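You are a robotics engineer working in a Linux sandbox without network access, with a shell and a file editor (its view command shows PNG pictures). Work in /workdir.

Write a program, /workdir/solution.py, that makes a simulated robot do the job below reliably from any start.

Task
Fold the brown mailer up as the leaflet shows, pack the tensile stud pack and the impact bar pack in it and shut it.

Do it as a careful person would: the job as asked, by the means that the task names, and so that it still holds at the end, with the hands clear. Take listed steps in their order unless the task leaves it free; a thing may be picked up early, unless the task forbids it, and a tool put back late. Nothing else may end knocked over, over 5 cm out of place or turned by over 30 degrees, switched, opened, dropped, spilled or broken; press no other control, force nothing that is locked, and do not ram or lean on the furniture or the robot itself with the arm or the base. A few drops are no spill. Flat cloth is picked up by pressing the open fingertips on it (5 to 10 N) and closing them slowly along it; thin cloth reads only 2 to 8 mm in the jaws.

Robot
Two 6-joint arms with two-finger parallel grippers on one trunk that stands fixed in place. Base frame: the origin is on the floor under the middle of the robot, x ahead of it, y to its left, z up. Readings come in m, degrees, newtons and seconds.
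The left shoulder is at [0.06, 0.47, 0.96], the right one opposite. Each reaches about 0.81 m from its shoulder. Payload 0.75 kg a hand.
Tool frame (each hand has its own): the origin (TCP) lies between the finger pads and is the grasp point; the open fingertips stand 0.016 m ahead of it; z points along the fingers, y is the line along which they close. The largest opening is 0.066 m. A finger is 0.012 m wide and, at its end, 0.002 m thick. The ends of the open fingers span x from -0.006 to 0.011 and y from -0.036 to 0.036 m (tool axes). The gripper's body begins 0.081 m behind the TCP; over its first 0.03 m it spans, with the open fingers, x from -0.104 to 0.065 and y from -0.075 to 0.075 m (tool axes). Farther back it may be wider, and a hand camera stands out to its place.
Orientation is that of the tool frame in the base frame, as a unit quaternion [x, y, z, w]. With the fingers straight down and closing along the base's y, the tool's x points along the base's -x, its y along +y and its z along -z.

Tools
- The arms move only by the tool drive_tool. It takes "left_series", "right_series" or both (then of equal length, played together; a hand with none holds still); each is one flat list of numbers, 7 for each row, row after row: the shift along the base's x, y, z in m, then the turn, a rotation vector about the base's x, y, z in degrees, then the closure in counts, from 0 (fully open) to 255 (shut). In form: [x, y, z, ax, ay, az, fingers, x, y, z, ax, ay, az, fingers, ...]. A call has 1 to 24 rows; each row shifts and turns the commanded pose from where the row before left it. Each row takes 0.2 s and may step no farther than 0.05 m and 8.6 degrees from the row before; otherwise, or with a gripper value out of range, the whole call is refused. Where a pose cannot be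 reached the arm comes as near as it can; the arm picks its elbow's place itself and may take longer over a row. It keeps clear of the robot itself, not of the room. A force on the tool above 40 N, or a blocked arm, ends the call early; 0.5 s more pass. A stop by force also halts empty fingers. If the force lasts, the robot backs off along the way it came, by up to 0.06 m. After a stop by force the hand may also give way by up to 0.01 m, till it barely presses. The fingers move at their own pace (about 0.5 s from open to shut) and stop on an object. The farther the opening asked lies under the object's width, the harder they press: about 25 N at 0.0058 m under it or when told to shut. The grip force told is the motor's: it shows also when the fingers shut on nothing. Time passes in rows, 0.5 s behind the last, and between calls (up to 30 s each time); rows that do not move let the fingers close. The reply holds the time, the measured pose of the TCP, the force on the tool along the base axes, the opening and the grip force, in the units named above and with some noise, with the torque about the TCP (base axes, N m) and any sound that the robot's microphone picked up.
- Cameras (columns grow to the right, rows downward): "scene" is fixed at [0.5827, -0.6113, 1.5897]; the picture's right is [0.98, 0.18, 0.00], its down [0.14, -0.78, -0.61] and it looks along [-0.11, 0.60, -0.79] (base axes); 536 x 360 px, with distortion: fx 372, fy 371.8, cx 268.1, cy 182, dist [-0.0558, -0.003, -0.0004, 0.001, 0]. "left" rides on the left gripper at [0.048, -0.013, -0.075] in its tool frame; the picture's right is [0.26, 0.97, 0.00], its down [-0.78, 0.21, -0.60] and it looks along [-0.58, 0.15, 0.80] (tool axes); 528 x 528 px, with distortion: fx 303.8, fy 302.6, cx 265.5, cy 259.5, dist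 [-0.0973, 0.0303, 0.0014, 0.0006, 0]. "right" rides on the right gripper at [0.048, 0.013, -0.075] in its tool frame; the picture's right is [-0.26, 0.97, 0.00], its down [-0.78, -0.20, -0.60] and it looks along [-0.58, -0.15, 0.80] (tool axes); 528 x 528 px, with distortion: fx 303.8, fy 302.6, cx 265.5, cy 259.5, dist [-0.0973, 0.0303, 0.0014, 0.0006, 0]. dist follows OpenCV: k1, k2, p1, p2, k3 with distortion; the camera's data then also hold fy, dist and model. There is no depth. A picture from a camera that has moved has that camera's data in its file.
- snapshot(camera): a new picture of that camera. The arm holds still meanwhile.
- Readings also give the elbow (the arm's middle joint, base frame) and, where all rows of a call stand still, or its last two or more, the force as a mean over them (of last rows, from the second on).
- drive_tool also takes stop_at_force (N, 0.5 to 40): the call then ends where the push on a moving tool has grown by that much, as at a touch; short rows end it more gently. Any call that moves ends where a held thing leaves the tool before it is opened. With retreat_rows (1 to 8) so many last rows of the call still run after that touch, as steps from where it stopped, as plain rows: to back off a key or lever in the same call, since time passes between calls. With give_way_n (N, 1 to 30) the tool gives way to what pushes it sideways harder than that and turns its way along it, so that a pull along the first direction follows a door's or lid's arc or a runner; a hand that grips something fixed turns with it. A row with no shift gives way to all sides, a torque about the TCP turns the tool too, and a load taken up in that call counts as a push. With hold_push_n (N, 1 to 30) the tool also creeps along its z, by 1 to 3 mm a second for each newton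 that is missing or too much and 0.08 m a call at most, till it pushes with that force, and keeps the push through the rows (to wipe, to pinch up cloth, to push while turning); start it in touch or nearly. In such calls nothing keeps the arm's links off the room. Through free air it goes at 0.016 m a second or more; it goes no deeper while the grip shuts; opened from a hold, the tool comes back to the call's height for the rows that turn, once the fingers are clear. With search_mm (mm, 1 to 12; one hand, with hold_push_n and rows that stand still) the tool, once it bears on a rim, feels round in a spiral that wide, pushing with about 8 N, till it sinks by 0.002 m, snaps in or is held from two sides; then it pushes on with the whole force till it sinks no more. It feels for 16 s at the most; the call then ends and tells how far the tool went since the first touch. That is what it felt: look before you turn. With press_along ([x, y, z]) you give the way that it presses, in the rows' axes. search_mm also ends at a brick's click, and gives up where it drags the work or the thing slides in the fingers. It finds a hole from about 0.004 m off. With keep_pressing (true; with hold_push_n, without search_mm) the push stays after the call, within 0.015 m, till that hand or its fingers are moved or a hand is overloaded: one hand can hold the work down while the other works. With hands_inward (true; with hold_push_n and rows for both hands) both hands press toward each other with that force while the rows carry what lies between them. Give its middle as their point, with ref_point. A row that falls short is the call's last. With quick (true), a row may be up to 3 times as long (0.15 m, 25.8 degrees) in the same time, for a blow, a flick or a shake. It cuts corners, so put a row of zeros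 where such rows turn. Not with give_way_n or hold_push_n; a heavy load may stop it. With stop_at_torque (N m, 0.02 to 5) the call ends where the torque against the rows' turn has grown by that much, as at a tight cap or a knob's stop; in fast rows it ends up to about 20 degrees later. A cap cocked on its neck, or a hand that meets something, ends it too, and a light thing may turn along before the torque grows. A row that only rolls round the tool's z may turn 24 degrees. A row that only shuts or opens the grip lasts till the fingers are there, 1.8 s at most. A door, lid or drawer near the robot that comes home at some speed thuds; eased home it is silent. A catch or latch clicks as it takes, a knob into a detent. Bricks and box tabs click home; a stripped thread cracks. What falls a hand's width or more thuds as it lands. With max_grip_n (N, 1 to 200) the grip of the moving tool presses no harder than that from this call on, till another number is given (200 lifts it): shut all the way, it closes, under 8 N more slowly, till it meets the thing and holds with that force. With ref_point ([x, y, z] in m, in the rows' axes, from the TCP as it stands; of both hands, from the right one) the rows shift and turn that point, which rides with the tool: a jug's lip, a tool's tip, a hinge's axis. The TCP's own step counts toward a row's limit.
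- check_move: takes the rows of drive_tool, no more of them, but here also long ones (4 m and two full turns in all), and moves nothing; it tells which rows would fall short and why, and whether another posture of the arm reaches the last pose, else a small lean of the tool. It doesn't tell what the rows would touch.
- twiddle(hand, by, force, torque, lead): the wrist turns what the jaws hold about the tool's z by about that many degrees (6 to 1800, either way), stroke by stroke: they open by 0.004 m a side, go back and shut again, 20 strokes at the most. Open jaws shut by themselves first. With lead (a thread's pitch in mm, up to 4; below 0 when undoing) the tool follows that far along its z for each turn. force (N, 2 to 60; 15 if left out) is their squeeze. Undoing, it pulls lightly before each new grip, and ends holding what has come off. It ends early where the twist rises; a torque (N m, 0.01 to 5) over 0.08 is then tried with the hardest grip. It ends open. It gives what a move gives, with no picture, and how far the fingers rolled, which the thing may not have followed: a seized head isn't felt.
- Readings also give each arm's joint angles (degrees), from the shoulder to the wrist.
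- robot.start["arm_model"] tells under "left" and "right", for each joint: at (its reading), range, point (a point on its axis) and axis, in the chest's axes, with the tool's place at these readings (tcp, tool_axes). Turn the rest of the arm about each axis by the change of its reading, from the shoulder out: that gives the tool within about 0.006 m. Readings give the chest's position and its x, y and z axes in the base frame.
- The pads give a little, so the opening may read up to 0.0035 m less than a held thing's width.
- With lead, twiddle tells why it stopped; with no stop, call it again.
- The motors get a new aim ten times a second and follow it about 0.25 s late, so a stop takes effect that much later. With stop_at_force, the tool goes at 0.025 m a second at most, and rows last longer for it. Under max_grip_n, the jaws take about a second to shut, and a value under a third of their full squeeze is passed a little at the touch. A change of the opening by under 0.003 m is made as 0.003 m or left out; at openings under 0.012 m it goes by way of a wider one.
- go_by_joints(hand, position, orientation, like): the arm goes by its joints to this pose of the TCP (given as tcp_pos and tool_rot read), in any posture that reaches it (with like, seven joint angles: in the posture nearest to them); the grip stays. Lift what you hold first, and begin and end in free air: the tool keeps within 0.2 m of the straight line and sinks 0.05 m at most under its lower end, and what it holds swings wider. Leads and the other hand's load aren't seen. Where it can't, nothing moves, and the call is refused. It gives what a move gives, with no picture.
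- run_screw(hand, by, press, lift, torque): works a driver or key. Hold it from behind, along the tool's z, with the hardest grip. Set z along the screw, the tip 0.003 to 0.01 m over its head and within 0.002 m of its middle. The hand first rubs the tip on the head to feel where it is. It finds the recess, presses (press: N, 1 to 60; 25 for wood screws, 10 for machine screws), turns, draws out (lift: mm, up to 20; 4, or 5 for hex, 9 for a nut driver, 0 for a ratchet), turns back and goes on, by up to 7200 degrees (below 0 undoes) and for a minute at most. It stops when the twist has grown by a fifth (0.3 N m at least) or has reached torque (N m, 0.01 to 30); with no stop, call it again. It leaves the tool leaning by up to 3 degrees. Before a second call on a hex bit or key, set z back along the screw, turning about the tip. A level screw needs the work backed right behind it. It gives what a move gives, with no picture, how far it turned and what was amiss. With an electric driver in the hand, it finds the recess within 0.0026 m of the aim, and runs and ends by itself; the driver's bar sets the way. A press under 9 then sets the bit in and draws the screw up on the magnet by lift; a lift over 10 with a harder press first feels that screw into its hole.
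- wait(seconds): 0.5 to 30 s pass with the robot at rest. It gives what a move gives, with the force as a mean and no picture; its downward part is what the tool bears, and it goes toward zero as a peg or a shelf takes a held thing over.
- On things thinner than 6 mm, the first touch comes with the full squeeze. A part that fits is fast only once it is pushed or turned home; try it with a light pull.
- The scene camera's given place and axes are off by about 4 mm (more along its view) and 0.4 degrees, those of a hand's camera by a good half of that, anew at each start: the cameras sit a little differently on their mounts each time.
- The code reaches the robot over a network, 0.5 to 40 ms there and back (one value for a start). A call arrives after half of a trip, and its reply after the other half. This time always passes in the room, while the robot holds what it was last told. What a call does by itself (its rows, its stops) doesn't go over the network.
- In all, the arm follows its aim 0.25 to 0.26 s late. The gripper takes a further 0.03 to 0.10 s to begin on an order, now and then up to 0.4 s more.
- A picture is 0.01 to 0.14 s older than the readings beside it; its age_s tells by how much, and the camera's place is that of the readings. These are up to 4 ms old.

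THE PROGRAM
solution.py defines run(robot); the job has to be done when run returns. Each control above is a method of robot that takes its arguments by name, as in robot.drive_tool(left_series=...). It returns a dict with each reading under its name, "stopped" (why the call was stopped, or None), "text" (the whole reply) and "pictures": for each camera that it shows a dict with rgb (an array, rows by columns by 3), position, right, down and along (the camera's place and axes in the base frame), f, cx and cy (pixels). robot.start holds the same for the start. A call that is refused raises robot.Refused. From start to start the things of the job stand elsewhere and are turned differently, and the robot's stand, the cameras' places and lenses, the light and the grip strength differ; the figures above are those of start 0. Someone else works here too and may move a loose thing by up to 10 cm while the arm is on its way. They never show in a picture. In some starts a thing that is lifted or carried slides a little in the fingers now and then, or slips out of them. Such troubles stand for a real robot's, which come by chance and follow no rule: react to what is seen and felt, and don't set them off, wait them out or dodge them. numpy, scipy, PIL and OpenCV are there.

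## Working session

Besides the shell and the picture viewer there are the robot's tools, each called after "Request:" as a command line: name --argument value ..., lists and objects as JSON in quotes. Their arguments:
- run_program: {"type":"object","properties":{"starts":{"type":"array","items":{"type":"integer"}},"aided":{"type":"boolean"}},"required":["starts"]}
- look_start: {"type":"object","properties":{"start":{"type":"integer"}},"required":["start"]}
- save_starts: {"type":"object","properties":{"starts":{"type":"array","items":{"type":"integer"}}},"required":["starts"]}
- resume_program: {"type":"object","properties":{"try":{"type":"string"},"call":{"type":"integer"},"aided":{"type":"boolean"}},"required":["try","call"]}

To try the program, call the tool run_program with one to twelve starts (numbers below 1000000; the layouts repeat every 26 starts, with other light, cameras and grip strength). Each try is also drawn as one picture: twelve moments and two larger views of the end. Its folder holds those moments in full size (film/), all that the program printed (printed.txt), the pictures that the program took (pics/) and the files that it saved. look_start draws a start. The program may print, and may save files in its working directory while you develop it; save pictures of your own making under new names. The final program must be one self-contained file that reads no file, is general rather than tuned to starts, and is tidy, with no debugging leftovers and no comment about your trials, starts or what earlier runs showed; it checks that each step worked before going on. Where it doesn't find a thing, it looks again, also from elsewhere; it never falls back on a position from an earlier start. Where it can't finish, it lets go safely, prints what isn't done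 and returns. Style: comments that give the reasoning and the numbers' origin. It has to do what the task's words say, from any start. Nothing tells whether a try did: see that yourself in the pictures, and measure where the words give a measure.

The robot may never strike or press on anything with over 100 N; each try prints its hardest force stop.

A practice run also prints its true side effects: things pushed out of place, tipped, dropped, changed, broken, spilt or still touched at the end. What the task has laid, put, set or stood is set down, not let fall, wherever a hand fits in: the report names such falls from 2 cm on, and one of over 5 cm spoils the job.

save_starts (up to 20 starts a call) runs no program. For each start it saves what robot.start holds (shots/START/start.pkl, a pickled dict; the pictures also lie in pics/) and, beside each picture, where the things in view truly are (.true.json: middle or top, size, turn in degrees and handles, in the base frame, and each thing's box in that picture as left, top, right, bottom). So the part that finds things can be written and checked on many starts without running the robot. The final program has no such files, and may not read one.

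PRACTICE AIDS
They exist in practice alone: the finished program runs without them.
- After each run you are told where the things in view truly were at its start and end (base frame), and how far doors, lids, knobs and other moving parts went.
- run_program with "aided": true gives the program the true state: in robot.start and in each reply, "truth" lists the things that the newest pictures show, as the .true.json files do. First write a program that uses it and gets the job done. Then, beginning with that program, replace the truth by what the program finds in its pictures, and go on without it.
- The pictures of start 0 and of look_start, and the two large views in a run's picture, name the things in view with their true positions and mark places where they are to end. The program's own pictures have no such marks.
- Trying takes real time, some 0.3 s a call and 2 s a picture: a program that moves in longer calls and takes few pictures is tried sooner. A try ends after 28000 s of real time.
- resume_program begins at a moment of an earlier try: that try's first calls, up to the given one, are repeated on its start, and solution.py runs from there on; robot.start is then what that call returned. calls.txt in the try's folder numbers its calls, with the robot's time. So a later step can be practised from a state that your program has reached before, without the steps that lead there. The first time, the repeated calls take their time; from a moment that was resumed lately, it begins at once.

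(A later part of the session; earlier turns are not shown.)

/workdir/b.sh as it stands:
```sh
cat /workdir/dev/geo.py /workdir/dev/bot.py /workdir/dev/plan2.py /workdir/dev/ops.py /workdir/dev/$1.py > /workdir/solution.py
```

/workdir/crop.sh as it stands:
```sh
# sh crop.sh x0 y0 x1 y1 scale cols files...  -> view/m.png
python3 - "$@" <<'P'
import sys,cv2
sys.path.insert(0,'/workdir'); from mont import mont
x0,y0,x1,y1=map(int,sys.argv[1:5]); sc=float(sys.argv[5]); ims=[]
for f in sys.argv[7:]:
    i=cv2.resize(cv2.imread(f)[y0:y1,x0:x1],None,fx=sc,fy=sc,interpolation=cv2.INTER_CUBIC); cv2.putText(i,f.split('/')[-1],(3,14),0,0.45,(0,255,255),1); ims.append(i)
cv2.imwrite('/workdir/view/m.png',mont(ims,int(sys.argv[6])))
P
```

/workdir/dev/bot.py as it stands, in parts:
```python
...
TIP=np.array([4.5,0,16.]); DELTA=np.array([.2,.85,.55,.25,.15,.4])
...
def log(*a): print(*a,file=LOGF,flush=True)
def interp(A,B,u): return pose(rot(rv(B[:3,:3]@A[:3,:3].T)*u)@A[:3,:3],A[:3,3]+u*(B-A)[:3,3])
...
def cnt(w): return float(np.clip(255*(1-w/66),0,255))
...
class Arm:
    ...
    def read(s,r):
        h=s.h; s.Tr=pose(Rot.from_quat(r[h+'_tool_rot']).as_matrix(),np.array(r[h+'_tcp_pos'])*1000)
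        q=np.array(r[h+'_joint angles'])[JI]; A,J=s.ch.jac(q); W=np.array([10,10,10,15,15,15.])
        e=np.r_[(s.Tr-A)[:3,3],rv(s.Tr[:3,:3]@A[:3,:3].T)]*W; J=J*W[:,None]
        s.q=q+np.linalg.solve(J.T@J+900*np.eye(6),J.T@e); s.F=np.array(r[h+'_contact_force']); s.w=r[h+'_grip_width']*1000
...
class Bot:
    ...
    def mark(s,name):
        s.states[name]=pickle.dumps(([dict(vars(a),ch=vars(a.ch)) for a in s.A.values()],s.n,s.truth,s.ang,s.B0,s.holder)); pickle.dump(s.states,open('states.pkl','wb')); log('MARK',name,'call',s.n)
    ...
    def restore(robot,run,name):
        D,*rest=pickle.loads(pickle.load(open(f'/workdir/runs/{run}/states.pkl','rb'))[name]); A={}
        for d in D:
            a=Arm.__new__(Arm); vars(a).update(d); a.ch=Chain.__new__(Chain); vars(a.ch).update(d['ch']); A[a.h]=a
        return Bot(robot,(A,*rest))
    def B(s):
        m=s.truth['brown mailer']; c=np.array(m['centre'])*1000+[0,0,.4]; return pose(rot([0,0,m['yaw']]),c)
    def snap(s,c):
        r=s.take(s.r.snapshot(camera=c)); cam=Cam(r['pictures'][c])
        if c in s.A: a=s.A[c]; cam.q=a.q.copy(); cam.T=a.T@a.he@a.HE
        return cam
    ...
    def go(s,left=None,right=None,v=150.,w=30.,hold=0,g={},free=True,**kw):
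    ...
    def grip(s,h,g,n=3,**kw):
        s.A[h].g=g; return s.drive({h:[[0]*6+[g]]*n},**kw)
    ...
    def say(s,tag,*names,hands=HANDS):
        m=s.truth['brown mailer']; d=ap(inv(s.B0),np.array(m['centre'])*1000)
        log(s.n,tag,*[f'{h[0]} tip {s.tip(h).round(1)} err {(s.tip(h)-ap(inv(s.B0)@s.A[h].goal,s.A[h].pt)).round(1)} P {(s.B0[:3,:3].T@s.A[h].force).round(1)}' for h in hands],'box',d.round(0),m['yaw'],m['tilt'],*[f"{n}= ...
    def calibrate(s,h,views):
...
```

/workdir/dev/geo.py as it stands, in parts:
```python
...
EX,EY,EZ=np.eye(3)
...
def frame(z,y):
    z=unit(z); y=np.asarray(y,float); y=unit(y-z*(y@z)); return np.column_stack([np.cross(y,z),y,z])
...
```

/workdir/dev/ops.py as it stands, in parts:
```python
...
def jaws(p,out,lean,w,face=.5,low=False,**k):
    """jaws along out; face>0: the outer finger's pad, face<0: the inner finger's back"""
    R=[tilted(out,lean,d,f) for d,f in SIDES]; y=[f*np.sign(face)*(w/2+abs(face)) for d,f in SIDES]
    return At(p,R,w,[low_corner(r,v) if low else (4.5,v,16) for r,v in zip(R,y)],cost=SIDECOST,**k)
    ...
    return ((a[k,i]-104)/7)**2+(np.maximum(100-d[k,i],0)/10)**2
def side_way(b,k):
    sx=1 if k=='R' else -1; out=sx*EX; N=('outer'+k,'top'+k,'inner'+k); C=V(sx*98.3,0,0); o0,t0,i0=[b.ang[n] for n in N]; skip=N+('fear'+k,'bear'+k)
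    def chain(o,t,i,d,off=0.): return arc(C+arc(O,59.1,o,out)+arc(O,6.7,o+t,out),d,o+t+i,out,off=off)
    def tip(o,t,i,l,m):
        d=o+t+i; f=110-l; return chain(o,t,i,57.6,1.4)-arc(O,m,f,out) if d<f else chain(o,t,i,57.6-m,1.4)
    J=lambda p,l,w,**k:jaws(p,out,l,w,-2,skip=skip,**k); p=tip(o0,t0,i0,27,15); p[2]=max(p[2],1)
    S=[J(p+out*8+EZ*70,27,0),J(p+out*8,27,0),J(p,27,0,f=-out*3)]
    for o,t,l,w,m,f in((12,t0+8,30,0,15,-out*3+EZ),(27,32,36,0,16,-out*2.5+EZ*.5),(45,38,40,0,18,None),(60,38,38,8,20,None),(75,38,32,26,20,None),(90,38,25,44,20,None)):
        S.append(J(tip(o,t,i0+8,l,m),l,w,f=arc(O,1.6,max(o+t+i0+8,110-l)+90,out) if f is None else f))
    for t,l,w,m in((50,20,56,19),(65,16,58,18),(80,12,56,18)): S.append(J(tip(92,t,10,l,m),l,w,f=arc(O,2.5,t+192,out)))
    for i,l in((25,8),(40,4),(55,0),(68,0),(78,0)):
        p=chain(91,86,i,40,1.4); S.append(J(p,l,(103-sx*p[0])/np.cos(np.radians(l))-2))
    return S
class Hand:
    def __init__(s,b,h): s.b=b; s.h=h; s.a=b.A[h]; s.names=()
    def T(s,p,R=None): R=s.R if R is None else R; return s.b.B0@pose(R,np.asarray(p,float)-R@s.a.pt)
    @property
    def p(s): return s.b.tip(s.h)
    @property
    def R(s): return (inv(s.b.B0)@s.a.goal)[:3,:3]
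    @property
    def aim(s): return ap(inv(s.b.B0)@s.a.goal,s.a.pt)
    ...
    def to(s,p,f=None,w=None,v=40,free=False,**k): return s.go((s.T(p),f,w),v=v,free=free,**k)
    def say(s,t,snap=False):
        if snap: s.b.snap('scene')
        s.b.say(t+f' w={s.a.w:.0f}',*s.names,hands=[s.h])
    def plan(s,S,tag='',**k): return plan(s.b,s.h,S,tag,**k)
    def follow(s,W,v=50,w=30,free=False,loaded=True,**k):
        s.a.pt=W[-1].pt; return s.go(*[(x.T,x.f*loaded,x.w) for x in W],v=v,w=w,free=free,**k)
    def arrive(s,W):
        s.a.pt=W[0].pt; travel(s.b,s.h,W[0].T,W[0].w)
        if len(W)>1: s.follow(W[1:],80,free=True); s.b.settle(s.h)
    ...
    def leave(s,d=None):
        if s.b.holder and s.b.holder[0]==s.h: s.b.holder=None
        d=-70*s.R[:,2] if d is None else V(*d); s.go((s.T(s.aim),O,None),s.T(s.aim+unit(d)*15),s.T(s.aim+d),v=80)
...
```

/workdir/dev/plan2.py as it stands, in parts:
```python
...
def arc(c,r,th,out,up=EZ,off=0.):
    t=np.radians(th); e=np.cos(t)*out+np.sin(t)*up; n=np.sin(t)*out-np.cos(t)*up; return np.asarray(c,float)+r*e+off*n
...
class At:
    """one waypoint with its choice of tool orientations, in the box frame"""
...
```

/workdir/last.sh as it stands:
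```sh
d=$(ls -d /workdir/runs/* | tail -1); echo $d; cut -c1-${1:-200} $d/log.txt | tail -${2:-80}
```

```bash
cd /workdir
python3 - <<'P'
s=open('dev/ops.py').read()
a=s.index("def side_way"); z=s.index("class Hand")
s=s[:a]+'''class Side:
    """one double side wall as a chain of three hinges"""
    def __init__(s,k): s.k=k; s.sx=1 if k=='R' else -1; s.out=s.sx*EX; s.names=('outer'+k,'top'+k,'inner'+k); s.C=s.out*98.3
    def at(s,o,t,i,d,off=1.4): return arc(s.C+arc(O,59.1,o,s.out)+arc(O,6.7,o+t,s.out),d,o+t+i,s.out,off=off)
    def tip(s,o,t,i,lean,m): return s.at(o,t,i,57.6)-arc(O,m,max(110-lean,o+t+i),s.out)
    def J(s,p,l,w,face=-2,**k): return jaws(p,s.out,l,w,face,skip=s.names+('fear'+s.k,'bear'+s.k),**k)
    def lift(s,ang):
        o0,t0,i0=[ang[n] for n in s.names]; out=s.out; p=s.tip(o0,t0,i0,35,15); p[2]=max(p[2],1); S=[s.J(p+out*8+EZ*70,35,0),s.J(p+out*8,35,0),s.J(p,35,0,f=-out*1.5)]
        for o,l,m in((12,38,15),(27,42,16),(45,44,18),(60,42,20),(75,38,22),(90,34,24)):
            S.append(s.J(s.tip(o,t0+8,i0+8,l,m),l,0,f=arc(O,1.4,o+t0+i0+106,out)))
        return S
    def roll(s,ang):
        o0,t0,i0=[ang[n] for n in s.names]; out=s.out; p=s.tip(o0,t0,i0,38,38); S=[s.J(p+out*10+EZ*70,38,0),s.J(p+out*10,38,0)]; i=i0+12
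        for o,l,w in((o0+8,38,0),((o0+96)/2,36,0),(88,34,10)): S.append(s.J(s.tip(o,t0+6,i0+6,l,39),l,w,f=arc(O,2,o+t0+i0+125,out)))
        for t,l,w in((18,32,18),(35,28,26),(55,24,34),(75,20,40),(95,16,44)): S.append(s.J(s.at(92,t,i,18),l,w,f=arc(O,6.5,92+t+i+90+max(60-t,0)/2,out)))
        for i,d,l in((i+12,19,12),(45,23,8),(58,28,4),(70,35,0),(80,42,0),(88,45,0)):
            p=s.at(91,92,i,d); S.append(s.J(p,l,(np.interp(i,[30,70],[112,99.7])-s.sx*p[0])/np.cos(np.radians(l)),-.1,f=arc(O,150/d,i+273,out)*[i<65,1,1]))
        return S
def brace_way(sx):
    """open fingers laid across the sloping tops of both ears of one side"""
    out=sx*EX; S=[(l,d,f) for l in(48,54,60) for d in(0,) for f in(1,-1)]; R=[frame(-out*np.sin(np.radians(l))-EZ*np.cos(np.radians(l)),EY*f) for l,d,f in S]
    pt=[(14.3,0,0) if r[2,0]<0 else (-7.2,0,0) for r in R]; N=('fear'+'LR'[sx>0],'bear'+'LR'[sx>0])
    return [At(out*94.9+EZ*z,R,w,pt,cost=[(l-54)**2/36 for l,d,f in S],skip=N,f=-EZ*f) for z,w,f in((130,60,0),(72,60,0),(62,60,5),(55,44,8),(50,28,10),(45,12,12))]
'''+s[z:]
open('dev/ops.py','w').write(s)
P
cat > dev/e38.py <<'P'
def main(robot):
    b=Bot.restore(robot,'062_start4','priedR'); b.B0=b.B(); L,s=Hand(b,'left'),Hand(b,'right'); b.things={}; D=Side('R'); N=D.names
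    s.names=N+('fearR','bearR','front','back'); L.names=('front','back','fearL','bearL'); W=s.plan(D.lift(b.ang),'lift')
    s.arrive(W[:2]); s.follow(W[2:],v=50); s.say('lift'); s.follow(W[-2:-5:-1],loaded=False,v=60); s.leave((30,0,60)); s.say('rest',True)
    L.leave(); W=L.plan(brace_way(-1),'brace',same=True); L.arrive(W[:2]); b.mark('above')
    for w in W[2:]: L.follow([w],v=12,hold=1); L.say('brace')
    b.snap('scene'); b.snap('left'); b.mark('braced')
    W=s.plan(D.roll(b.ang),'roll'); s.arrive(W[:2])
    for w in W[2:]:
        s.follow([w],v=25,w=15); s.say('roll')
        if np.linalg.norm(s.F)>22: break
    b.snap('scene'); b.snap('left'); b.mark('down')
P
sh b.sh e38
```

```text
(no output)
```

Request:
resume_program --try "062_start4" --call 249 --aided true

```text
start 4: the program ran to its end; ended at 635 s after 30 calls; force stops 0; side effects: sp mailer right inner is still touched; sp mailer left front ear is still touched; sp mailer left back ear is still touched; picture: runs/063_start4/film.png
truly, at the start (base frame, m): brown mailer middle [0.371, 0.027, 0.741], turned -53.0 degrees; tensile stud pack middle [0.647, -0.148, 0.756], turned -17.0 degrees; brown mailer inside top [0.375, 0.029, 0.743], turned -53.0 degrees; impact bar pack middle [0.62, -0.24, 0.756], turned -17.0 degrees; brown mailer left outer wall middle [0.294, 0.129, 0.741], turned to 0.0 degrees (shut 90.0, open 0.0); brown mailer left wall top middle [0.274, 0.155, 0.741], turned to 0.0 degrees (shut 90.0, open 0.0); brown mailer left front ear middle [0.226, 0.07, 0.741], turned to -0.0 degrees (shut 90.0, open 0.0); brown mailer left inner wall middle [0.255, 0.181, 0.741], turned to 0.0 degrees (shut 90.0, open 0.0); brown mailer left back ear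 middle [0.369, 0.179, 0.741], turned to 0.0 degrees (shut 90.0, open 0.0); brown mailer front wall middle [0.299, -0.028, 0.741], turned to 0.0 degrees (shut 90.0, open 0.0); brown mailer back wall middle [0.444, 0.082, 0.741], turned to -0.0 degrees (shut 90.0, open 0.0); brown mailer left lid wing middle [0.451, 0.223, 0.741], turned to 0.0 degrees (shut 90.0, open 0.0); brown mailer lid middle [0.515, 0.136, 0.741], turned to -0.0 degrees (shut 90.0, open 0.0); brown mailer right outer wall middle [0.449, -0.075, 0.741], turned to 0.0 degrees (shut 90.0, open 0.0); brown mailer right front ear middle [0.374, -0.125, 0.741], turned to -0.0 degrees (shut 90.0, open 0.0); brown mailer right back ear middle [0.517, -0.016, 0.741], turned to 0.0 degrees (shut 90.0, open 0.0)
truly, at the end (base frame, m): brown mailer middle [0.37, 0.05, 0.741], turned -87.0 degrees; tensile stud pack middle [0.647, -0.148, 0.756], turned -17.0 degrees; brown mailer inside top [0.374, 0.05, 0.743], turned -87.0 degrees; impact bar pack middle [0.62, -0.24, 0.756], turned -17.0 degrees; brown mailer left back ear middle [0.399, 0.144, 0.77], turned to 96.8 degrees (shut 90.0, open 0.0); brown mailer left front ear middle [0.33, 0.141, 0.771], turned to 94.5 degrees (shut 90.0, open 0.0); brown mailer right inner wall middle [0.377, -0.075, 0.789], turned to 115.5 degrees (shut 90.0, open 0.0); brown mailer right front ear middle [0.34, -0.046, 0.771], turned to 91.7 degrees (shut 90.0, open 0.0); brown mailer right back ear middle [0.409, -0.041, 0.77], turned to 93.1 degrees (shut 90.0, open 0.0); brown mailer left outer wall middle [0.363, 0.178, 0.742], turned to 0.0 degrees (shut 90.0, open 0.0); brown mailer right outer wall middle [0.377, -0.073, 0.758], turned to 33.6 degrees (shut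 90.0, open 0.0); brown mailer right wall top middle [0.378, -0.1, 0.777], turned to 11.2 degrees (shut 90.0, open 0.0); brown mailer left wall top middle [0.361, 0.211, 0.742], turned to 0.1 degrees (shut 90.0, open 0.0); brown mailer right lid wing middle [0.464, -0.054, 0.855], turned to -0.0 degrees (shut 90.0, open 0.0); brown mailer back wall middle [0.431, 0.053, 0.771], turned to 90.0 degrees (shut 90.0, open 0.0); brown mailer left lid wing middle [0.452, 0.164, 0.856], turned to 1.3 degrees (shut 90.0, open 0.0)
truly, parts that move: brown mailer left outer wall turns from 90 (shut) to 0 (open) degrees: 0 at the start, 0 to 0 on the way, 0 at the end; brown mailer left wall top turns from 90 (shut) to 0 (open) degrees: 0 at the start, 0 to 0.1 on the way, 0.1 at the end; brown mailer left front ear turns from 90 (shut) to 0 (open) degrees: -0 at the start, -0 to 94.5 on the way, 94.5 at the end; brown mailer left inner wall turns from 90 (shut) to 0 (open) degrees: 0 at the start, 0 to 0 on the way, -0 at the end; brown mailer left back ear turns from 90 (shut) to 0 (open) degrees: 0 at the start, 0 to 96.8 on the way, 96.8 at the end; brown mailer front wall turns from 90 (shut) to 0 (open) degrees: 0 at the start, 0 to 87.9 on the way, 87.9 at the end; brown mailer back wall turns from 90 (shut) to 0 (open) degrees: -0 at the start, -0 to 90 on the way, 90 at the end; brown mailer left lid wing turns from 90 (shut) to 0 (open) degrees: 0 at the start, 0 to 1.3 on the way, 1.3 at the end
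```

```bash
cd /workdir; sh last.sh 230 100; ls runs/063*/pics/*.png
```

```text
/workdir/runs/063_start4
plan lift right 1 {}
253 lift w=0 r tip [81.4  1.  96.2] err [0.8 1.  1.3] P [-4.1  1.7 -3.8] box [ 0.  0. -0.] -87.0 0 outerR=86.7 topR=9.9 innerR=29.6 fearR=89.0 bearR=93.5 front=72.0 back=72.8
256 rest w=0 r tip [184.5   0.3 145.5] err [ 0.4  0.3 -0. ] P [-1.6  1.5 -0.3] box [ 0.  0. -0.] -87.0 0 outerR=49.2? topR=3.1 innerR=17.8 fearR=89.0 bearR=93.5 front=72.0 back=72.8
plan brace left 0 {}
MARK above call 259
260 brace w=60 l tip [-94.2  -1.8  60.9] err [ 0.7 -1.8 -1.1] P [ 0.   0.8 -4.4] box [0. 0. 1.] -87.0 0 front=72.0 back=74.8 fearL=90.9 bearL=94.6
261 brace w=43 l tip [-92.  -1.  58.] err [ 2.9 -1.   3. ] P [-2.6 -0.6 -7.6] box [ 0.  0. -0.] -87.0 0 front=74.5 back=77.5 fearL=93.6 bearL=96.6
262 brace w=26 l tip [-91.8  -1.2  52.9] err [ 3.1 -1.2  2.9] P [-2.1 -0.1 -9.6] box [ 0.  0. -0.] -87.0 0 front=80.9 back=83.4 fearL=94.2 bearL=96.8
263 brace w=10 l tip [-92.3  -1.6  46.6] err [ 2.6 -1.6  1.6] P [ -1.9   0.1 -10.2] box [ 0.  0. -0.] -87.0 0 front=87.9 back=89.6 fearL=93.6 bearL=95.8
MARK braced call 265
plan roll right 18 {'body': 12}
271 roll w=0 r tip [145.1   0.9  66.7] err [-0.1  0.9 -1.5] P [-1.7 -0.1  2.4] box [ 0.  0. -0.] -87.0 0 outerR=7.6 topR=11.5 innerR=90.0 fearR=88.9 bearR=93.5 front=87.9? back=89.7
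272 roll w=0 r tip [118.9  -1.3  76.4] err [-0.6 -1.3 -3.6] P [ 0.9 -1.3  3.7] box [ 0.  0. -0.] -87.0 0 outerR=26.3 topR=11.2 innerR=93.8 fearR=88.9 bearR=93.5 front=87.9? back=89.7
273 roll w=10 r tip [90.2 -2.  79.9] err [-1.  -2.  -2.5] P [ 1.8 -1.5  2.3] box [ 0.  0. -0.] -87.0 0 outerR=39.3 topR=11.1 innerR=100.7 fearR=88.9 bearR=93.5 front=87.9? back=89.7
274 roll w=18 r tip [82.8 -4.4 70.4] err [ 1.7 -4.4 -7.7] P [ 2.6 -2.7  6. ] box [ 0.  0. -0.] -87.0 0 outerR=34.2 topR=11.2 innerR=115.0 fearR=90.6 bearR=93.5 front=87.9? back=89.7
275 roll w=26 r tip [73.3 -4.6 72.5] err [-2.9 -4.6 -0.3] P [ 3.9 -1.9  5. ] box [ 0.  0. -0.] -87.0 0 outerR=36.0 topR=11.2 innerR=115.0 fearR=96.2 bearR=94.3 front=87.9? back=89.8
276 roll w=34 r tip [65.2 -4.9 74.5] err [-7.6 -4.9  9.4] P [-0.8  3.2 -9.4] box [ 0.  0. -0.] -87.0 0 outerR=35.9 topR=11.2 innerR=115.2 fearR=96.8 bearR=94.1 front=87.9? back=89.9
277 roll w=40 r tip [61.1 -5.6 74.7] err [-11.   -5.6  18. ] P [-10.3  12.8 -25.7] box [ 0.  0. -0.] -87.0 0 outerR=33.6 topR=11.2 innerR=115.5 fearR=91.7 bearR=93.1 front=87.9? back=90.0
MARK down call 279
runs/063_start4/pics/297_scene.png
runs/063_start4/pics/304_scene.png
runs/063_start4/pics/312_scene.png
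runs/063_start4/pics/313_left.png
runs/063_start4/pics/326_scene.png
runs/063_start4/pics/327_left.png
```

```bash
cd /workdir; python3 - <<'P'
s=open('dev/ops.py').read()
s=s.replace("p=s.tip(o0,t0,i0,38,38); S=[s.J(p+out*10+EZ*70,38,0),s.J(p+out*10,38,0)]","p=s.tip(o0,t0,i0,38,38)+out*16; S=[s.J(p+arc(O,70,62,out),38,0),s.J(p,38,0)]")
open('dev/ops.py','w').write(s)
P
cat > dev/e38.py <<'P'
def main(robot):
    b=Bot.restore(robot,'063_start4','braced'); b.B0=b.B(); L,s=Hand(b,'left'),Hand(b,'right'); b.things={}; D=Side('R'); N=D.names
    s.names=N+('fearR','bearR','front','back'); L.names=('front','back','fearL','bearL'); s.say('start')
    W=s.plan(D.roll(b.ang),'roll'); s.arrive(W[:2]); s.say('arrived',True)
    for w in W[2:]:
        s.follow([w],v=25,w=15); s.say('roll')
        if np.linalg.norm(s.F)>22: break
    b.snap('scene'); b.snap('left'); b.mark('down')
P
sh b.sh e38
```

```text
(no output)
```

Request:
resume_program --try "063_start4" --call 265 --aided true

```text
start 4: the program ran to its end; ended at 640 s after 19 calls; force stops 0; side effects: sp mailer right side is still touched; sp mailer right inner is still touched; sp mailer left front ear is still touched; sp mailer left back ear is still touched; picture: runs/064_start4/film.png
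truly, at the start (base frame, m): brown mailer middle [0.371, 0.027, 0.741], turned -53.0 degrees; tensile stud pack middle [0.647, -0.148, 0.756], turned -17.0 degrees; brown mailer inside top [0.375, 0.029, 0.743], turned -53.0 degrees; impact bar pack middle [0.62, -0.24, 0.756], turned -17.0 degrees; brown mailer left outer wall middle [0.294, 0.129, 0.741], turned to 0.0 degrees (shut 90.0, open 0.0); brown mailer left wall top middle [0.274, 0.155, 0.741], turned to 0.0 degrees (shut 90.0, open 0.0); brown mailer left front ear middle [0.226, 0.07, 0.741], turned to -0.0 degrees (shut 90.0, open 0.0); brown mailer left inner wall middle [0.255, 0.181, 0.741], turned to 0.0 degrees (shut 90.0, open 0.0); brown mailer left back ear middle [0.369, 0.179, 0.741], turned to 0.0 degrees (shut 90.0, open 0.0); brown mailer front wall middle [0.299, -0.028, 0.741], turned to 0.0 degrees (shut 90.0, open 0.0); brown mailer back wall middle [0.444, 0.082, 0.741], turned to -0.0 degrees (shut 90.0, open 0.0); brown mailer left lid wing middle [0.451, 0.223, 0.741], turned to 0.0 degrees (shut 90.0, open 0.0); brown mailer lid middle [0.515, 0.136, 0.741], turned to -0.0 degrees (shut 90.0, open 0.0); brown mailer right outer wall middle [0.449, -0.075, 0.741], turned to 0.0 degrees (shut 90.0, open 0.0); brown mailer right front ear middle [0.374, -0.125, 0.741], turned to -0.0 degrees (shut 90.0, open 0.0); brown mailer right back ear middle [0.517, -0.016, 0.741], turned to 0.0 degrees (shut 90.0, open 0.0)
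truly, at the end (base frame, m): brown mailer middle [0.37, 0.048, 0.741], turned -87.0 degrees; tensile stud pack middle [0.647, -0.148, 0.756], turned -17.0 degrees; brown mailer inside top [0.374, 0.048, 0.743], turned -87.0 degrees; impact bar pack middle [0.62, -0.24, 0.756], turned -17.0 degrees; brown mailer right inner wall middle [0.375, -0.034, 0.773], turned to 74.0 degrees (shut 90.0, open 0.0); brown mailer right wall top middle [0.375, -0.046, 0.801], turned to 88.3 degrees (shut 90.0, open 0.0); brown mailer right outer wall middle [0.376, -0.05, 0.771], turned to 90.4 degrees (shut 90.0, open 0.0); brown mailer left back ear middle [0.4, 0.142, 0.77], turned to 94.9 degrees (shut 90.0, open 0.0); brown mailer right front ear middle [0.34, -0.048, 0.771], turned to 90.0 degrees (shut 90.0, open 0.0); brown mailer left front ear middle [0.33, 0.14, 0.771], turned to 92.7 degrees (shut 90.0, open 0.0); brown mailer left outer wall middle [0.363, 0.176, 0.742], turned to 0.3 degrees (shut 90.0, open 0.0); brown mailer left wall top middle [0.361, 0.209, 0.742], turned to 0.1 degrees (shut 90.0, open 0.0); brown mailer back wall middle [0.432, 0.052, 0.771], turned to 89.7 degrees (shut 90.0, open 0.0); brown mailer left lid wing middle [0.453, 0.162, 0.856], turned to 1.3 degrees (shut 90.0, open 0.0); brown mailer front wall middle [0.308, 0.045, 0.771], turned to 88.0 degrees (shut 90.0, open 0.0); brown mailer right lid wing middle [0.465, -0.056, 0.855], turned to -0.0 degrees (shut 90.0, open 0.0)
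truly, parts that move: brown mailer left outer wall turns from 90 (shut) to 0 (open) degrees: 0 at the start, 0 to 0.3 on the way, 0.3 at the end; brown mailer left wall top turns from 90 (shut) to 0 (open) degrees: 0 at the start, 0 to 0.1 on the way, 0.1 at the end; brown mailer left front ear turns from 90 (shut) to 0 (open) degrees: -0 at the start, -0 to 94.5 on the way, 92.7 at the end; brown mailer left inner wall turns from 90 (shut) to 0 (open) degrees: 0 at the start, 0 to 0 on the way, -0 at the end; brown mailer left back ear turns from 90 (shut) to 0 (open) degrees: 0 at the start, 0 to 96.9 on the way, 94.9 at the end; brown mailer front wall turns from 90 (shut) to 0 (open) degrees: 0 at the start, 0 to 88 on the way, 88 at the end; brown mailer back wall turns from 90 (shut) to 0 (open) degrees: -0 at the start, -0 to 89.8 on the way, 89.7 at the end; brown mailer left lid wing turns from 90 (shut) to 0 (open) degrees: 0 at the start, 0 to 1.3 on the way, 1.3 at the end
```

```bash
cd /workdir; sh last.sh 230 100; ls runs/064*/pics/*.png
```

```text
/workdir/runs/064_start4
265 start w=0 r tip [186.   -0.4 146.2] err [ 1.8 -0.4  0.7] P [-2.8  2.2 -1.3] box [ 0.  0. -0.] -87.0 0 outerR=40.5? topR=3.1 innerR=17.8 fearR=89.0? bearR=93.5? front=87.9 back=89.6
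plan roll right 18 {'body': 12}
268 arrived w=0 r tip [181.4  -1.1  57. ] err [ 0.3 -1.1  0.2] P [ 0.7 -0.4  0.9] box [ 0.  0. -0.] -87.0 0 outerR=40.5 topR=3.1 innerR=17.8 fearR=88.9 bearR=93.5 front=87.9 back=89.7
269 roll w=0 r tip [142.6  -2.3  68.3] err [-2.6 -2.3  0.2] P [ 0.1 -0.1  2.2] box [ 0.  0. -0.] -87.0 0 outerR=53.9 topR=3.2 innerR=17.9 fearR=88.9 bearR=93.5 front=87.9? back=89.7
270 roll w=0 r tip [119.5  -1.6  78.3] err [ 0.  -1.6 -1.7] P [-1.7  0.4 -1.1] box [ 0.  0. -0.] -87.0 0 outerR=71.7 topR=3.2 innerR=17.9 fearR=88.9 bearR=93.5 front=87.9? back=89.7
271 roll w=10 r tip [93.1 -0.8 80.6] err [ 1.9 -0.8 -1.7] P [-3.3  1.3 -2. ] box [0. 0. 1.] -87.0 0 outerR=90.4 topR=6.2 innerR=20.7 fearR=90.0 bearR=93.5 front=87.9? back=89.7
272 roll w=18 r tip [84.2 -0.8 75.7] err [ 3.1 -0.8 -2.3] P [-1.8 -0.8 -1.5] box [ 0.  0. -0.] -87.0 0 outerR=90.5 topR=20.8 innerR=37.7 fearR=90.2 bearR=93.5 front=87.9? back=89.7
273 roll w=26 r tip [78.6 -1.  71. ] err [ 2.4 -1.  -1.8] P [-2.   0.3 -3.2] box [ 0.  0. -0.] -87.0 0 outerR=90.5 topR=39.1 innerR=37.7 fearR=90.8 bearR=93.5 front=87.9? back=89.7
274 roll w=34 r tip [74.7 -1.2 62.8] err [ 1.9 -1.2 -2.3] P [ 1.  -0.9 -1.5] box [ 0.  0. -0.] -87.0 0 outerR=90.2 topR=61.8 innerR=37.5 fearR=89.7 bearR=93.5 front=87.9? back=89.7
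275 roll w=41 r tip [77.6 -1.3 51.3] err [ 5.5 -1.3 -5.4] P [-2.   2.3 -5.6] box [ 0.  0. -0.] -87.0 0 outerR=88.2 topR=94.9 innerR=34.8 fearR=89.4 bearR=92.7 front=88.0 back=89.7
276 roll w=44 r tip [78.1 -1.  46.7] err [ 3.7 -1.  -1.9] P [-0.2  2.9 -7.7] box [ 0.  0. -0.] -87.0 0 outerR=88.6 topR=98.4 innerR=42.8 fearR=89.5 bearR=89.5 front=88.0 back=89.7
277 roll w=33 r tip [83.9 -0.  42.1] err [ 7.7 -0.  -4.3] P [-0.4  3.4 -7.6] box [ 2. -0. -0.] -87.0 0 outerR=88.8 topR=98.5 innerR=53.6 fearR=89.5 bearR=89.5 front=88.0? back=89.7
278 roll w=33 r tip [82.2  1.1 39.4] err [ 8.   1.1 -3.2] P [-1.6  3.6 -8.2] box [ 2. -0. -0.] -87.0 0 outerR=88.9 topR=98.3 innerR=55.2 fearR=89.5 bearR=89.5 front=88.0? back=89.7
279 roll w=28 r tip [82.5  2.4 33.6] err [ 6.7  2.4 -1.3] P [-0.3  2.4 -6. ] box [ 2. -0. -0.] -87.0 0 outerR=89.0 topR=98.4 innerR=60.6 fearR=89.5 bearR=89.5 front=88.0? back=89.8
280 roll w=21 r tip [81.3  2.2 28.2] err [2.3 2.2 2.6] P [-3.   1.6 -4.1] box [ 2. -0. -0.] -87.0 0 outerR=89.0 topR=97.9 innerR=62.6 fearR=89.5 bearR=89.5 front=88.0 back=89.8
281 roll w=20 r tip [83.   2.3 28.2] err [-1.1  2.3 11. ] P [ -7.5   6.  -11.6] box [ 2. -0. -0.] -87.0 0 outerR=90.4 topR=91.8 innerR=69.0 fearR=90.0 bearR=90.0 front=88.0 back=89.7
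282 roll w=19 r tip [86.4  2.3 28.3] err [-3.6  2.3 14.6] P [ -8.    7.1 -14.4] box [ 2. -0. -0.] -87.0 0 outerR=90.4 topR=88.3 innerR=73.9 fearR=90.0 bearR=90.0 front=88.0 back=89.7
MARK down call 284
runs/064_start4/pics/316_left.png
runs/064_start4/pics/319_scene.png
runs/064_start4/pics/334_scene.png
runs/064_start4/pics/335_left.png
```

```bash
cd /workdir; cat > dev/e39.py <<'P'
def main(robot):
    b=Bot.restore(robot,'064_start4','down'); b.B0=b.B(); L,s=Hand(b,'left'),Hand(b,'right'); b.things={}; D=Side('R'); N=D.names
    s.names=N+('fearR','bearR','front','back'); s.a.pt=TIP; s.to(s.p,f=O); s.say('start')
    for w in(15,11,8,4):
        s.to((95,s.p[1],28),w=w,hold=3); s.say('close')
    b.snap('left'); b.mark('pinched')
    for w in(12,20,30):
        s.to(s.aim,w=w,hold=3); s.say('open')
    s.leave(); s.say('end',True); b.snap('left'); L.leave(); s.say('free',True); b.snap('left'); b.mark('sideR')
P
sh b.sh e39
```

```text
(no output)
```

Request:
resume_program --try "064_start4" --call 284 --aided true

```text
start 4: the program ran to its end; ended at 644 s after 4 calls; force stops 1, the hardest at 40 N; side effects: sp mailer right side is still touched; sp mailer right inner is still touched; sp mailer left front ear is still touched; sp mailer left back ear is still touched; picture: runs/065_start4/film.png
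truly, at the start (base frame, m): brown mailer middle [0.371, 0.027, 0.741], turned -53.0 degrees; tensile stud pack middle [0.647, -0.148, 0.756], turned -17.0 degrees; brown mailer inside top [0.375, 0.029, 0.743], turned -53.0 degrees; impact bar pack middle [0.62, -0.24, 0.756], turned -17.0 degrees; brown mailer left outer wall middle [0.294, 0.129, 0.741], turned to 0.0 degrees (shut 90.0, open 0.0); brown mailer left wall top middle [0.274, 0.155, 0.741], turned to 0.0 degrees (shut 90.0, open 0.0); brown mailer left front ear middle [0.226, 0.07, 0.741], turned to -0.0 degrees (shut 90.0, open 0.0); brown mailer left inner wall middle [0.255, 0.181, 0.741], turned to 0.0 degrees (shut 90.0, open 0.0); brown mailer left back ear middle [0.369, 0.179, 0.741], turned to 0.0 degrees (shut 90.0, open 0.0); brown mailer front wall middle [0.299, -0.028, 0.741], turned to 0.0 degrees (shut 90.0, open 0.0); brown mailer back wall middle [0.444, 0.082, 0.741], turned to -0.0 degrees (shut 90.0, open 0.0); brown mailer left lid wing middle [0.451, 0.223, 0.741], turned to 0.0 degrees (shut 90.0, open 0.0); brown mailer lid middle [0.515, 0.136, 0.741], turned to -0.0 degrees (shut 90.0, open 0.0); brown mailer right outer wall middle [0.449, -0.075, 0.741], turned to 0.0 degrees (shut 90.0, open 0.0); brown mailer right front ear middle [0.374, -0.125, 0.741], turned to -0.0 degrees (shut 90.0, open 0.0); brown mailer right back ear middle [0.517, -0.016, 0.741], turned to 0.0 degrees (shut 90.0, open 0.0)
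truly, at the end (base frame, m): brown mailer middle [0.371, 0.048, 0.741], turned -87.0 degrees; tensile stud pack middle [0.647, -0.148, 0.756], turned -17.0 degrees; brown mailer inside top [0.375, 0.048, 0.743], turned -87.0 degrees; impact bar pack middle [0.62, -0.24, 0.756], turned -17.0 degrees; brown mailer right wall top middle [0.377, -0.047, 0.801], turned to 74.5 degrees (shut 90.0, open 0.0); brown mailer right inner wall middle [0.377, -0.044, 0.773], turned to 105.7 degrees (shut 90.0, open 0.0); brown mailer right outer wall middle [0.377, -0.05, 0.771], turned to 89.8 degrees (shut 90.0, open 0.0); brown mailer right front ear middle [0.342, -0.049, 0.771], turned to 89.6 degrees (shut 90.0, open 0.0); brown mailer left back ear middle [0.401, 0.143, 0.77], turned to 95.1 degrees (shut 90.0, open 0.0); brown mailer left front ear middle [0.331, 0.139, 0.771], turned to 93.9 degrees (shut 90.0, open 0.0); brown mailer left outer wall middle [0.364, 0.176, 0.742], turned to 0.8 degrees (shut 90.0, open 0.0); brown mailer left wall top middle [0.362, 0.209, 0.742], turned to 0.1 degrees (shut 90.0, open 0.0); brown mailer back wall middle [0.433, 0.052, 0.771], turned to 88.7 degrees (shut 90.0, open 0.0); brown mailer front wall middle [0.309, 0.045, 0.771], turned to 87.6 degrees (shut 90.0, open 0.0); brown mailer left lid wing middle [0.455, 0.162, 0.855], turned to 1.2 degrees (shut 90.0, open 0.0); brown mailer right lid wing middle [0.468, -0.055, 0.855], turned to -0.0 degrees (shut 90.0, open 0.0)
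truly, parts that move: brown mailer left outer wall turns from 90 (shut) to 0 (open) degrees: 0 at the start, 0 to 1 on the way, 0.8 at the end; brown mailer left wall top turns from 90 (shut) to 0 (open) degrees: 0 at the start, 0 to 0.1 on the way, 0.1 at the end; brown mailer left front ear turns from 90 (shut) to 0 (open) degrees: -0 at the start, -0 to 94.5 on the way, 93.9 at the end; brown mailer left inner wall turns from 90 (shut) to 0 (open) degrees: 0 at the start, 0 to 0 on the way, -0 at the end; brown mailer left back ear turns from 90 (shut) to 0 (open) degrees: 0 at the start, 0 to 96.9 on the way, 95.1 at the end; brown mailer front wall turns from 90 (shut) to 0 (open) degrees: 0 at the start, 0 to 88.3 on the way, 87.6 at the end; brown mailer back wall turns from 90 (shut) to 0 (open) degrees: -0 at the start, -0 to 90 on the way, 88.7 at the end; brown mailer left lid wing turns from 90 (shut) to 0 (open) degrees: 0 at the start, 0 to 1.3 on the way, 1.2 at the end
STOP stopped in row 3 (left hand): the force on the tool passed its limit at 40 N (the readings
```

```bash
cd /workdir; sh last.sh 230 100; ls runs/065*/pics/*.png
```

```text
/workdir/runs/065_start4
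285 start w=17 r tip [90.5  2.5 31.7] err [1.  0.1 3.3] P [-3.9  3.  -2.5] box [0. 0. 2.] -87.0 1 outerR=89.3 topR=85.9 innerR=78.9 fearR=89.5 bearR=90.0 front=88.3 back=90.0
286 close w=17 r tip [90.9  2.7 31.4] err [-4.1  0.2  3.4] P [ 0.6  0.3 -2.4] box [0. 1. 2.] -87.0 1 outerR=88.9 topR=84.6 innerR=81.4 fearR=89.5 bearR=89.5 front=88.3 back=90.0
287 close w=15 r tip [91.7  3.1 32.5] err [-3.3  0.3  4.5] P [ 0.9 -0.1 -2. ] box [0. 1. 2.] -87.0 1 outerR=89.0 topR=78.2 innerR=91.0 fearR=89.5 bearR=89.5 front=88.3 back=90.0
  ODD 288 ['stopped in row 3 (left hand): the force on the tool passed its limit at 40 N (the readings are from after the stop); the commanded pose is now the measured one']
STOP 288 stopped in row 3 (left hand): the force on the tool passed its limit at 40 N (the readings are from after the stop); the commanded pose is now the measured one
STOPPED
runs/065_start4/pics/337_left.png
```

```bash
cd /workdir; tail -5 runs/065_start4/calls.txt | cut -c1-400; cat runs/065_start4/printed.txt; ls runs/065_start4 runs/065_start4/film; sh crop.sh 0 0 528 528 1 2 runs/064_start4/pics/335_left.png runs/065_start4/pics/337_left.png
```

```text
284 639.6 s snapshot
285 640.5 s drive_tool
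286 641.9 s drive_tool
287 643.4 s drive_tool
288 644.4 s drive_tool
STOP stopped in row 3 (left hand): the force on the tool passed its limit at 40 N (the readings
runs/065_start4:
calls.txt
film
film.png
log.txt
pics
printed.txt
solution.py

runs/065_start4/film:
00_620s.png
01_620s.png
02_620s.png
03_620s.png
04_620s.png
05_620s.png
06_644s.png
07_644s.png
08_644s.png
09_644s.png
10_644s.png
11_644s.png
```

View /workdir/view/m.png

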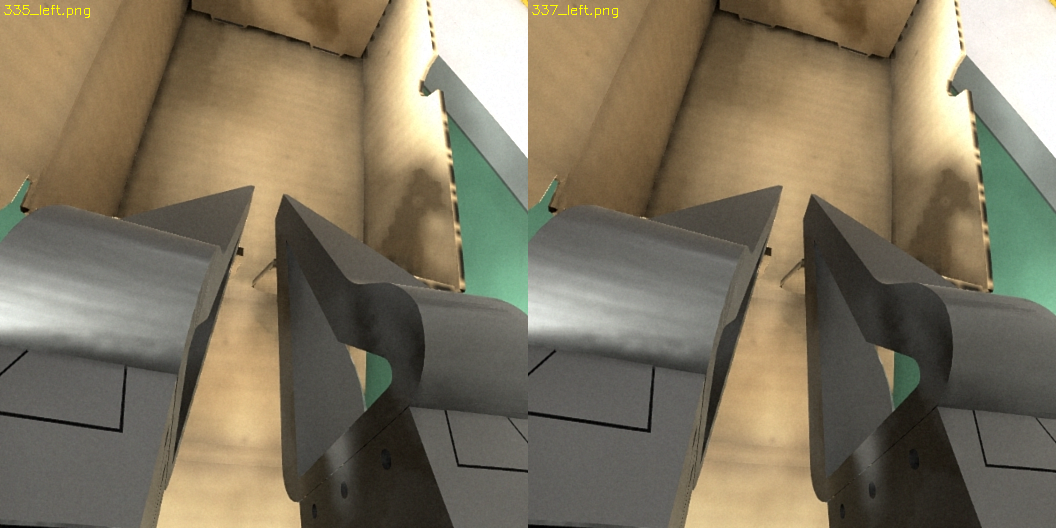

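```bash
cd /workdir; python3 - <<'P'
s=open('dev/bot.py').read()
s=s.replace("for h in hands],'box',d.round(0)","for h in hands],'raw',*[round(np.linalg.norm(a.F)) for a in s.A.values()],'box',d.round(0)")
open('dev/bot.py','w').write(s)
P
cat > dev/e39.py <<'P'
def main(robot):
    b=Bot.restore(robot,'064_start4','down'); b.B0=b.B(); L,s=Hand(b,'left'),Hand(b,'right'); b.things={}; D=Side('R'); N=D.names
    s.names=N+('front','back'); s.a.pt=TIP; s.to(s.p,f=-EZ*4); s.say('start'); log(L.a.F,L.a.q,L.a.w)
    L.go((L.a.goal,O,None),free=False); L.say('eased'); log(L.a.F); L.leave((0,0,40)); L.say('left'); log(L.a.F)
    for w in(15,11,8):
        s.to((95,s.p[1],s.p[2]),w=w,hold=3); s.say('close')
    b.snap('left'); b.mark('pinched')
    for w in(12,20,30):
        s.to(s.aim,w=w,hold=3); s.say('open')
    s.leave(); s.say('end',True); b.snap('left'); b.mark('sideR')
P
sh b.sh e39
```

```text
(no output)
```

Request:
resume_program --try "064_start4" --call 284 --aided true

```text
start 4: the program ran to its end; ended at 654 s after 13 calls; force stops 0; side effects: sp mailer right side is still touched; sp mailer right inner is still touched; sp mailer front is still touched; picture: runs/066_start4/film.png
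truly, at the start (base frame, m): brown mailer middle [0.371, 0.027, 0.741], turned -53.0 degrees; tensile stud pack middle [0.647, -0.148, 0.756], turned -17.0 degrees; brown mailer inside top [0.375, 0.029, 0.743], turned -53.0 degrees; impact bar pack middle [0.62, -0.24, 0.756], turned -17.0 degrees; brown mailer left outer wall middle [0.294, 0.129, 0.741], turned to 0.0 degrees (shut 90.0, open 0.0); brown mailer left wall top middle [0.274, 0.155, 0.741], turned to 0.0 degrees (shut 90.0, open 0.0); brown mailer left front ear middle [0.226, 0.07, 0.741], turned to -0.0 degrees (shut 90.0, open 0.0); brown mailer left inner wall middle [0.255, 0.181, 0.741], turned to 0.0 degrees (shut 90.0, open 0.0); brown mailer left back ear middle [0.369, 0.179, 0.741], turned to 0.0 degrees (shut 90.0, open 0.0); brown mailer front wall middle [0.299, -0.028, 0.741], turned to 0.0 degrees (shut 90.0, open 0.0); brown mailer back wall middle [0.444, 0.082, 0.741], turned to -0.0 degrees (shut 90.0, open 0.0); brown mailer left lid wing middle [0.451, 0.223, 0.741], turned to 0.0 degrees (shut 90.0, open 0.0); brown mailer lid middle [0.515, 0.136, 0.741], turned to -0.0 degrees (shut 90.0, open 0.0); brown mailer right outer wall middle [0.449, -0.075, 0.741], turned to 0.0 degrees (shut 90.0, open 0.0); brown mailer right front ear middle [0.374, -0.125, 0.741], turned to -0.0 degrees (shut 90.0, open 0.0); brown mailer right back ear middle [0.517, -0.016, 0.741], turned to 0.0 degrees (shut 90.0, open 0.0)
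truly, at the end (base frame, m): brown mailer middle [0.339, 0.031, 0.799], turned -89.0 degrees; tensile stud pack middle [0.647, -0.148, 0.756], turned -17.0 degrees; brown mailer inside top [0.344, 0.031, 0.798], turned -89.0 degrees; impact bar pack middle [0.62, -0.24, 0.756], turned -17.0 degrees; brown mailer right inner wall middle [0.358, -0.041, 0.844], turned to 74.5 degrees (shut 90.0, open 0.0); brown mailer right outer wall middle [0.356, -0.062, 0.842], turned to 87.7 degrees (shut 90.0, open 0.0); brown mailer right wall top middle [0.37, -0.055, 0.868], turned to 76.5 degrees (shut 90.0, open 0.0); brown mailer right front ear middle [0.324, -0.055, 0.858], turned to 89.3 degrees (shut 90.0, open 0.0); brown mailer left back ear middle [0.382, 0.127, 0.79], turned to 90.3 degrees (shut 90.0, open 0.0); brown mailer left front ear middle [0.32, 0.131, 0.824], turned to 90.7 degrees (shut 90.0, open 0.0); brown mailer left outer wall middle [0.337, 0.157, 0.777], turned to 3.4 degrees (shut 90.0, open 0.0); brown mailer left wall top middle [0.338, 0.19, 0.773], turned to 1.3 degrees (shut 90.0, open 0.0); brown mailer left lid wing middle [0.472, 0.151, 0.833], turned to 1.2 degrees (shut 90.0, open 0.0); brown mailer left inner wall middle [0.338, 0.222, 0.77], turned to 1.0 degrees (shut 90.0, open 0.0); brown mailer front wall middle [0.298, 0.04, 0.854], turned to 86.8 degrees (shut 90.0, open 0.0); brown mailer back wall middle [0.408, 0.032, 0.794], turned to 88.2 degrees (shut 90.0, open 0.0)
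truly, parts that move: brown mailer left outer wall turns from 90 (shut) to 0 (open) degrees: 0 at the start, 0 to 3.5 on the way, 3.4 at the end; brown mailer left wall top turns from 90 (shut) to 0 (open) degrees: 0 at the start, 0 to 1.3 on the way, 1.3 at the end; brown mailer left front ear turns from 90 (shut) to 0 (open) degrees: -0 at the start, -0 to 94.5 on the way, 90.7 at the end; brown mailer left inner wall turns from 90 (shut) to 0 (open) degrees: 0 at the start, 0 to 1 on the way, 1 at the end; brown mailer left back ear turns from 90 (shut) to 0 (open) degrees: 0 at the start, 0 to 96.8 on the way, 90.3 at the end; brown mailer front wall turns from 90 (shut) to 0 (open) degrees: 0 at the start, 0 to 88.2 on the way, 86.8 at the end; brown mailer back wall turns from 90 (shut) to 0 (open) degrees: -0 at the start, -0 to 89.9 on the way, 88.2 at the end; brown mailer left lid wing turns from 90 (shut) to 0 (open) degrees: 0 at the start, 0 to 1.3 on the way, 1.2 at the end
```

```bash
cd /workdir; sh last.sh 230 100; ls runs/066*/pics/*.png
```

```text
/workdir/runs/066_start4
285 start w=18 r tip [90.5  2.3 30.3] err [ 1.1 -0.   2.1] P [-1.8  1.4 -5.9] raw 15 8 box [0. 0. 1.] -87.0 1 outerR=89.2 topR=86.5 innerR=78.0 front=88.2 back=89.9
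[-3.6  0.3 14.2] [ 31.83  32.69 121.83  97.29  41.63  29.1 ] 9.4
286 eased w=11 l tip [-92.3  -1.6  47.6] err [ 4.6 -1.7  2.6] P [ 0.3  2.2 -2.5] raw 10 8 box [0. 0. 2.] -87.0 1
[-6.3  3.5  7. ]
287 left w=12 l tip [-94.7  -1.4  84.8] err [ 2.2 -1.5 -0.2] P [-0.2  1.  -0.9] raw 9 6 box [-1.  1.  2.] -87.0 1
[ 4.5 -4.  -6.7]
288 close w=17 r tip [95.2  0.8 29. ] err [ 0.2 -1.9 -2. ] P [-0.4  0.6 -1.9] raw 9 12 box [ 3. -1. -0.] -86.0 0 outerR=88.9 topR=83.7 innerR=82.6 front=86.9 back=88.6
289 close w=15 r tip [94.8  0.9 29. ] err [-0.2  0.1  0. ] P [-1.2  1.2 -6.4] raw 9 11 box [ 3. -1. -0.] -86.0 0 outerR=90.4 topR=75.8 innerR=92.8 front=86.9 back=88.6
290 close w=14 r tip [95.3  0.9 29. ] err [0.3 0.  0. ] P [-1.5  1.4 -7.2] raw 9 9 box [ 3. -1. -0.] -86.0 0 outerR=90.4 topR=73.7 innerR=96.5 front=86.9 back=88.6
MARK pinched call 291
292 open w=14 r tip [95.3  1.  29. ] err [ 0.3  0.1 -0. ] P [-1.2  1.1 -6.8] raw 9 11 box [ 3. -1. -0.] -86.0 0 outerR=90.3 topR=73.5 innerR=96.8 front=86.9? back=88.6
293 open w=19 r tip [99.  -2.9 23.5] err [ 4.  -3.8 -5.5] P [-2.3  2.2 -4. ] raw 8 5 box [ 8. -3. -0.] -87.0 0 outerR=88.9 topR=81.8 innerR=85.4 front=86.8 back=88.4
294 open w=30 r tip [97.3 -2.5 23. ] err [ 2.3 -3.4 -6.1] P [ 0.5 -0.1 -0.6] raw 7 5 box [11. -4. -0.] -87.0 0 outerR=88.0 topR=78.9 innerR=76.0 front=86.8 back=88.3
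296 end w=30 r tip [ 96.  -20.6  95.2] err [ 1.   0.2 -0.4] P [-0.4  0.1 -0.6] raw 7 12 box [ 15. -32.  58.] -89.0 31 outerR=87.7 topR=76.5 innerR=74.6 front=86.8 back=88.3?
MARK sideR call 297
runs/066_start4/pics/338_left.png
runs/066_start4/pics/345_left.png
runs/066_start4/pics/350_scene.png
runs/066_start4/pics/351_left.png
```

```bash
cd /workdir; python3 - <<'P'
s=open('dev/ops.py').read()
a=s.index("        for t,l,w in((18,32,18)"); z=s.index("def brace_way")
s=s[:a]+'''        for t,l,w in((18,32,18),(35,28,26),(55,24,34),(72,20,38)): S.append(s.J(s.at(92,t,i,18),l,w,f=arc(O,4.5,92+t+i+90+max(60-t,0)/2,out)))
        return S+[s.J(out*x+EZ*z,l,w,-.1,f=-EZ*f) for x,z,l,w,f in((72,46,14,36,4),(69,35,8,36,3),(67,23,3,36,2),(66,10,0,36,1))]
'''+s[z:]
open('dev/ops.py','w').write(s)
P
cat > dev/e38.py <<'P'
def main(robot):
    b=Bot.restore(robot,'063_start4','braced'); b.B0=b.B(); L,s=Hand(b,'left'),Hand(b,'right'); b.things={}; D=Side('R'); N=D.names
    s.names=N+('front','back'); L.names=('front','back','fearL','bearL')
    W=s.plan(D.roll(b.ang),'roll'); s.arrive(W[:2]); s.say('arrived',True); s.follow(W[2:-5],v=35,w=15); s.say('top')
    for w in W[-5:]:
        s.follow([w],v=25,w=15); s.say('roll')
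        if np.linalg.norm(s.F)>22: return
    b.mark('down'); s.a.pt=TIP; s.go((s.T((92,0,10)),O,20),v=20,free=False); s.say('half')
    L.leave((0,0,40)); s.say('free'); b.mark('half')
    s.to((95,0,10),v=20); b.grip(s.h,255,10,max_grip_n=9); s.say('shut'); b.snap('left'); b.mark('pinched')
    b.grip(s.h,cnt(22),5,max_grip_n=200); s.say('open'); b.snap('left')
P
sh b.sh e38
```

```text
(no output)
```

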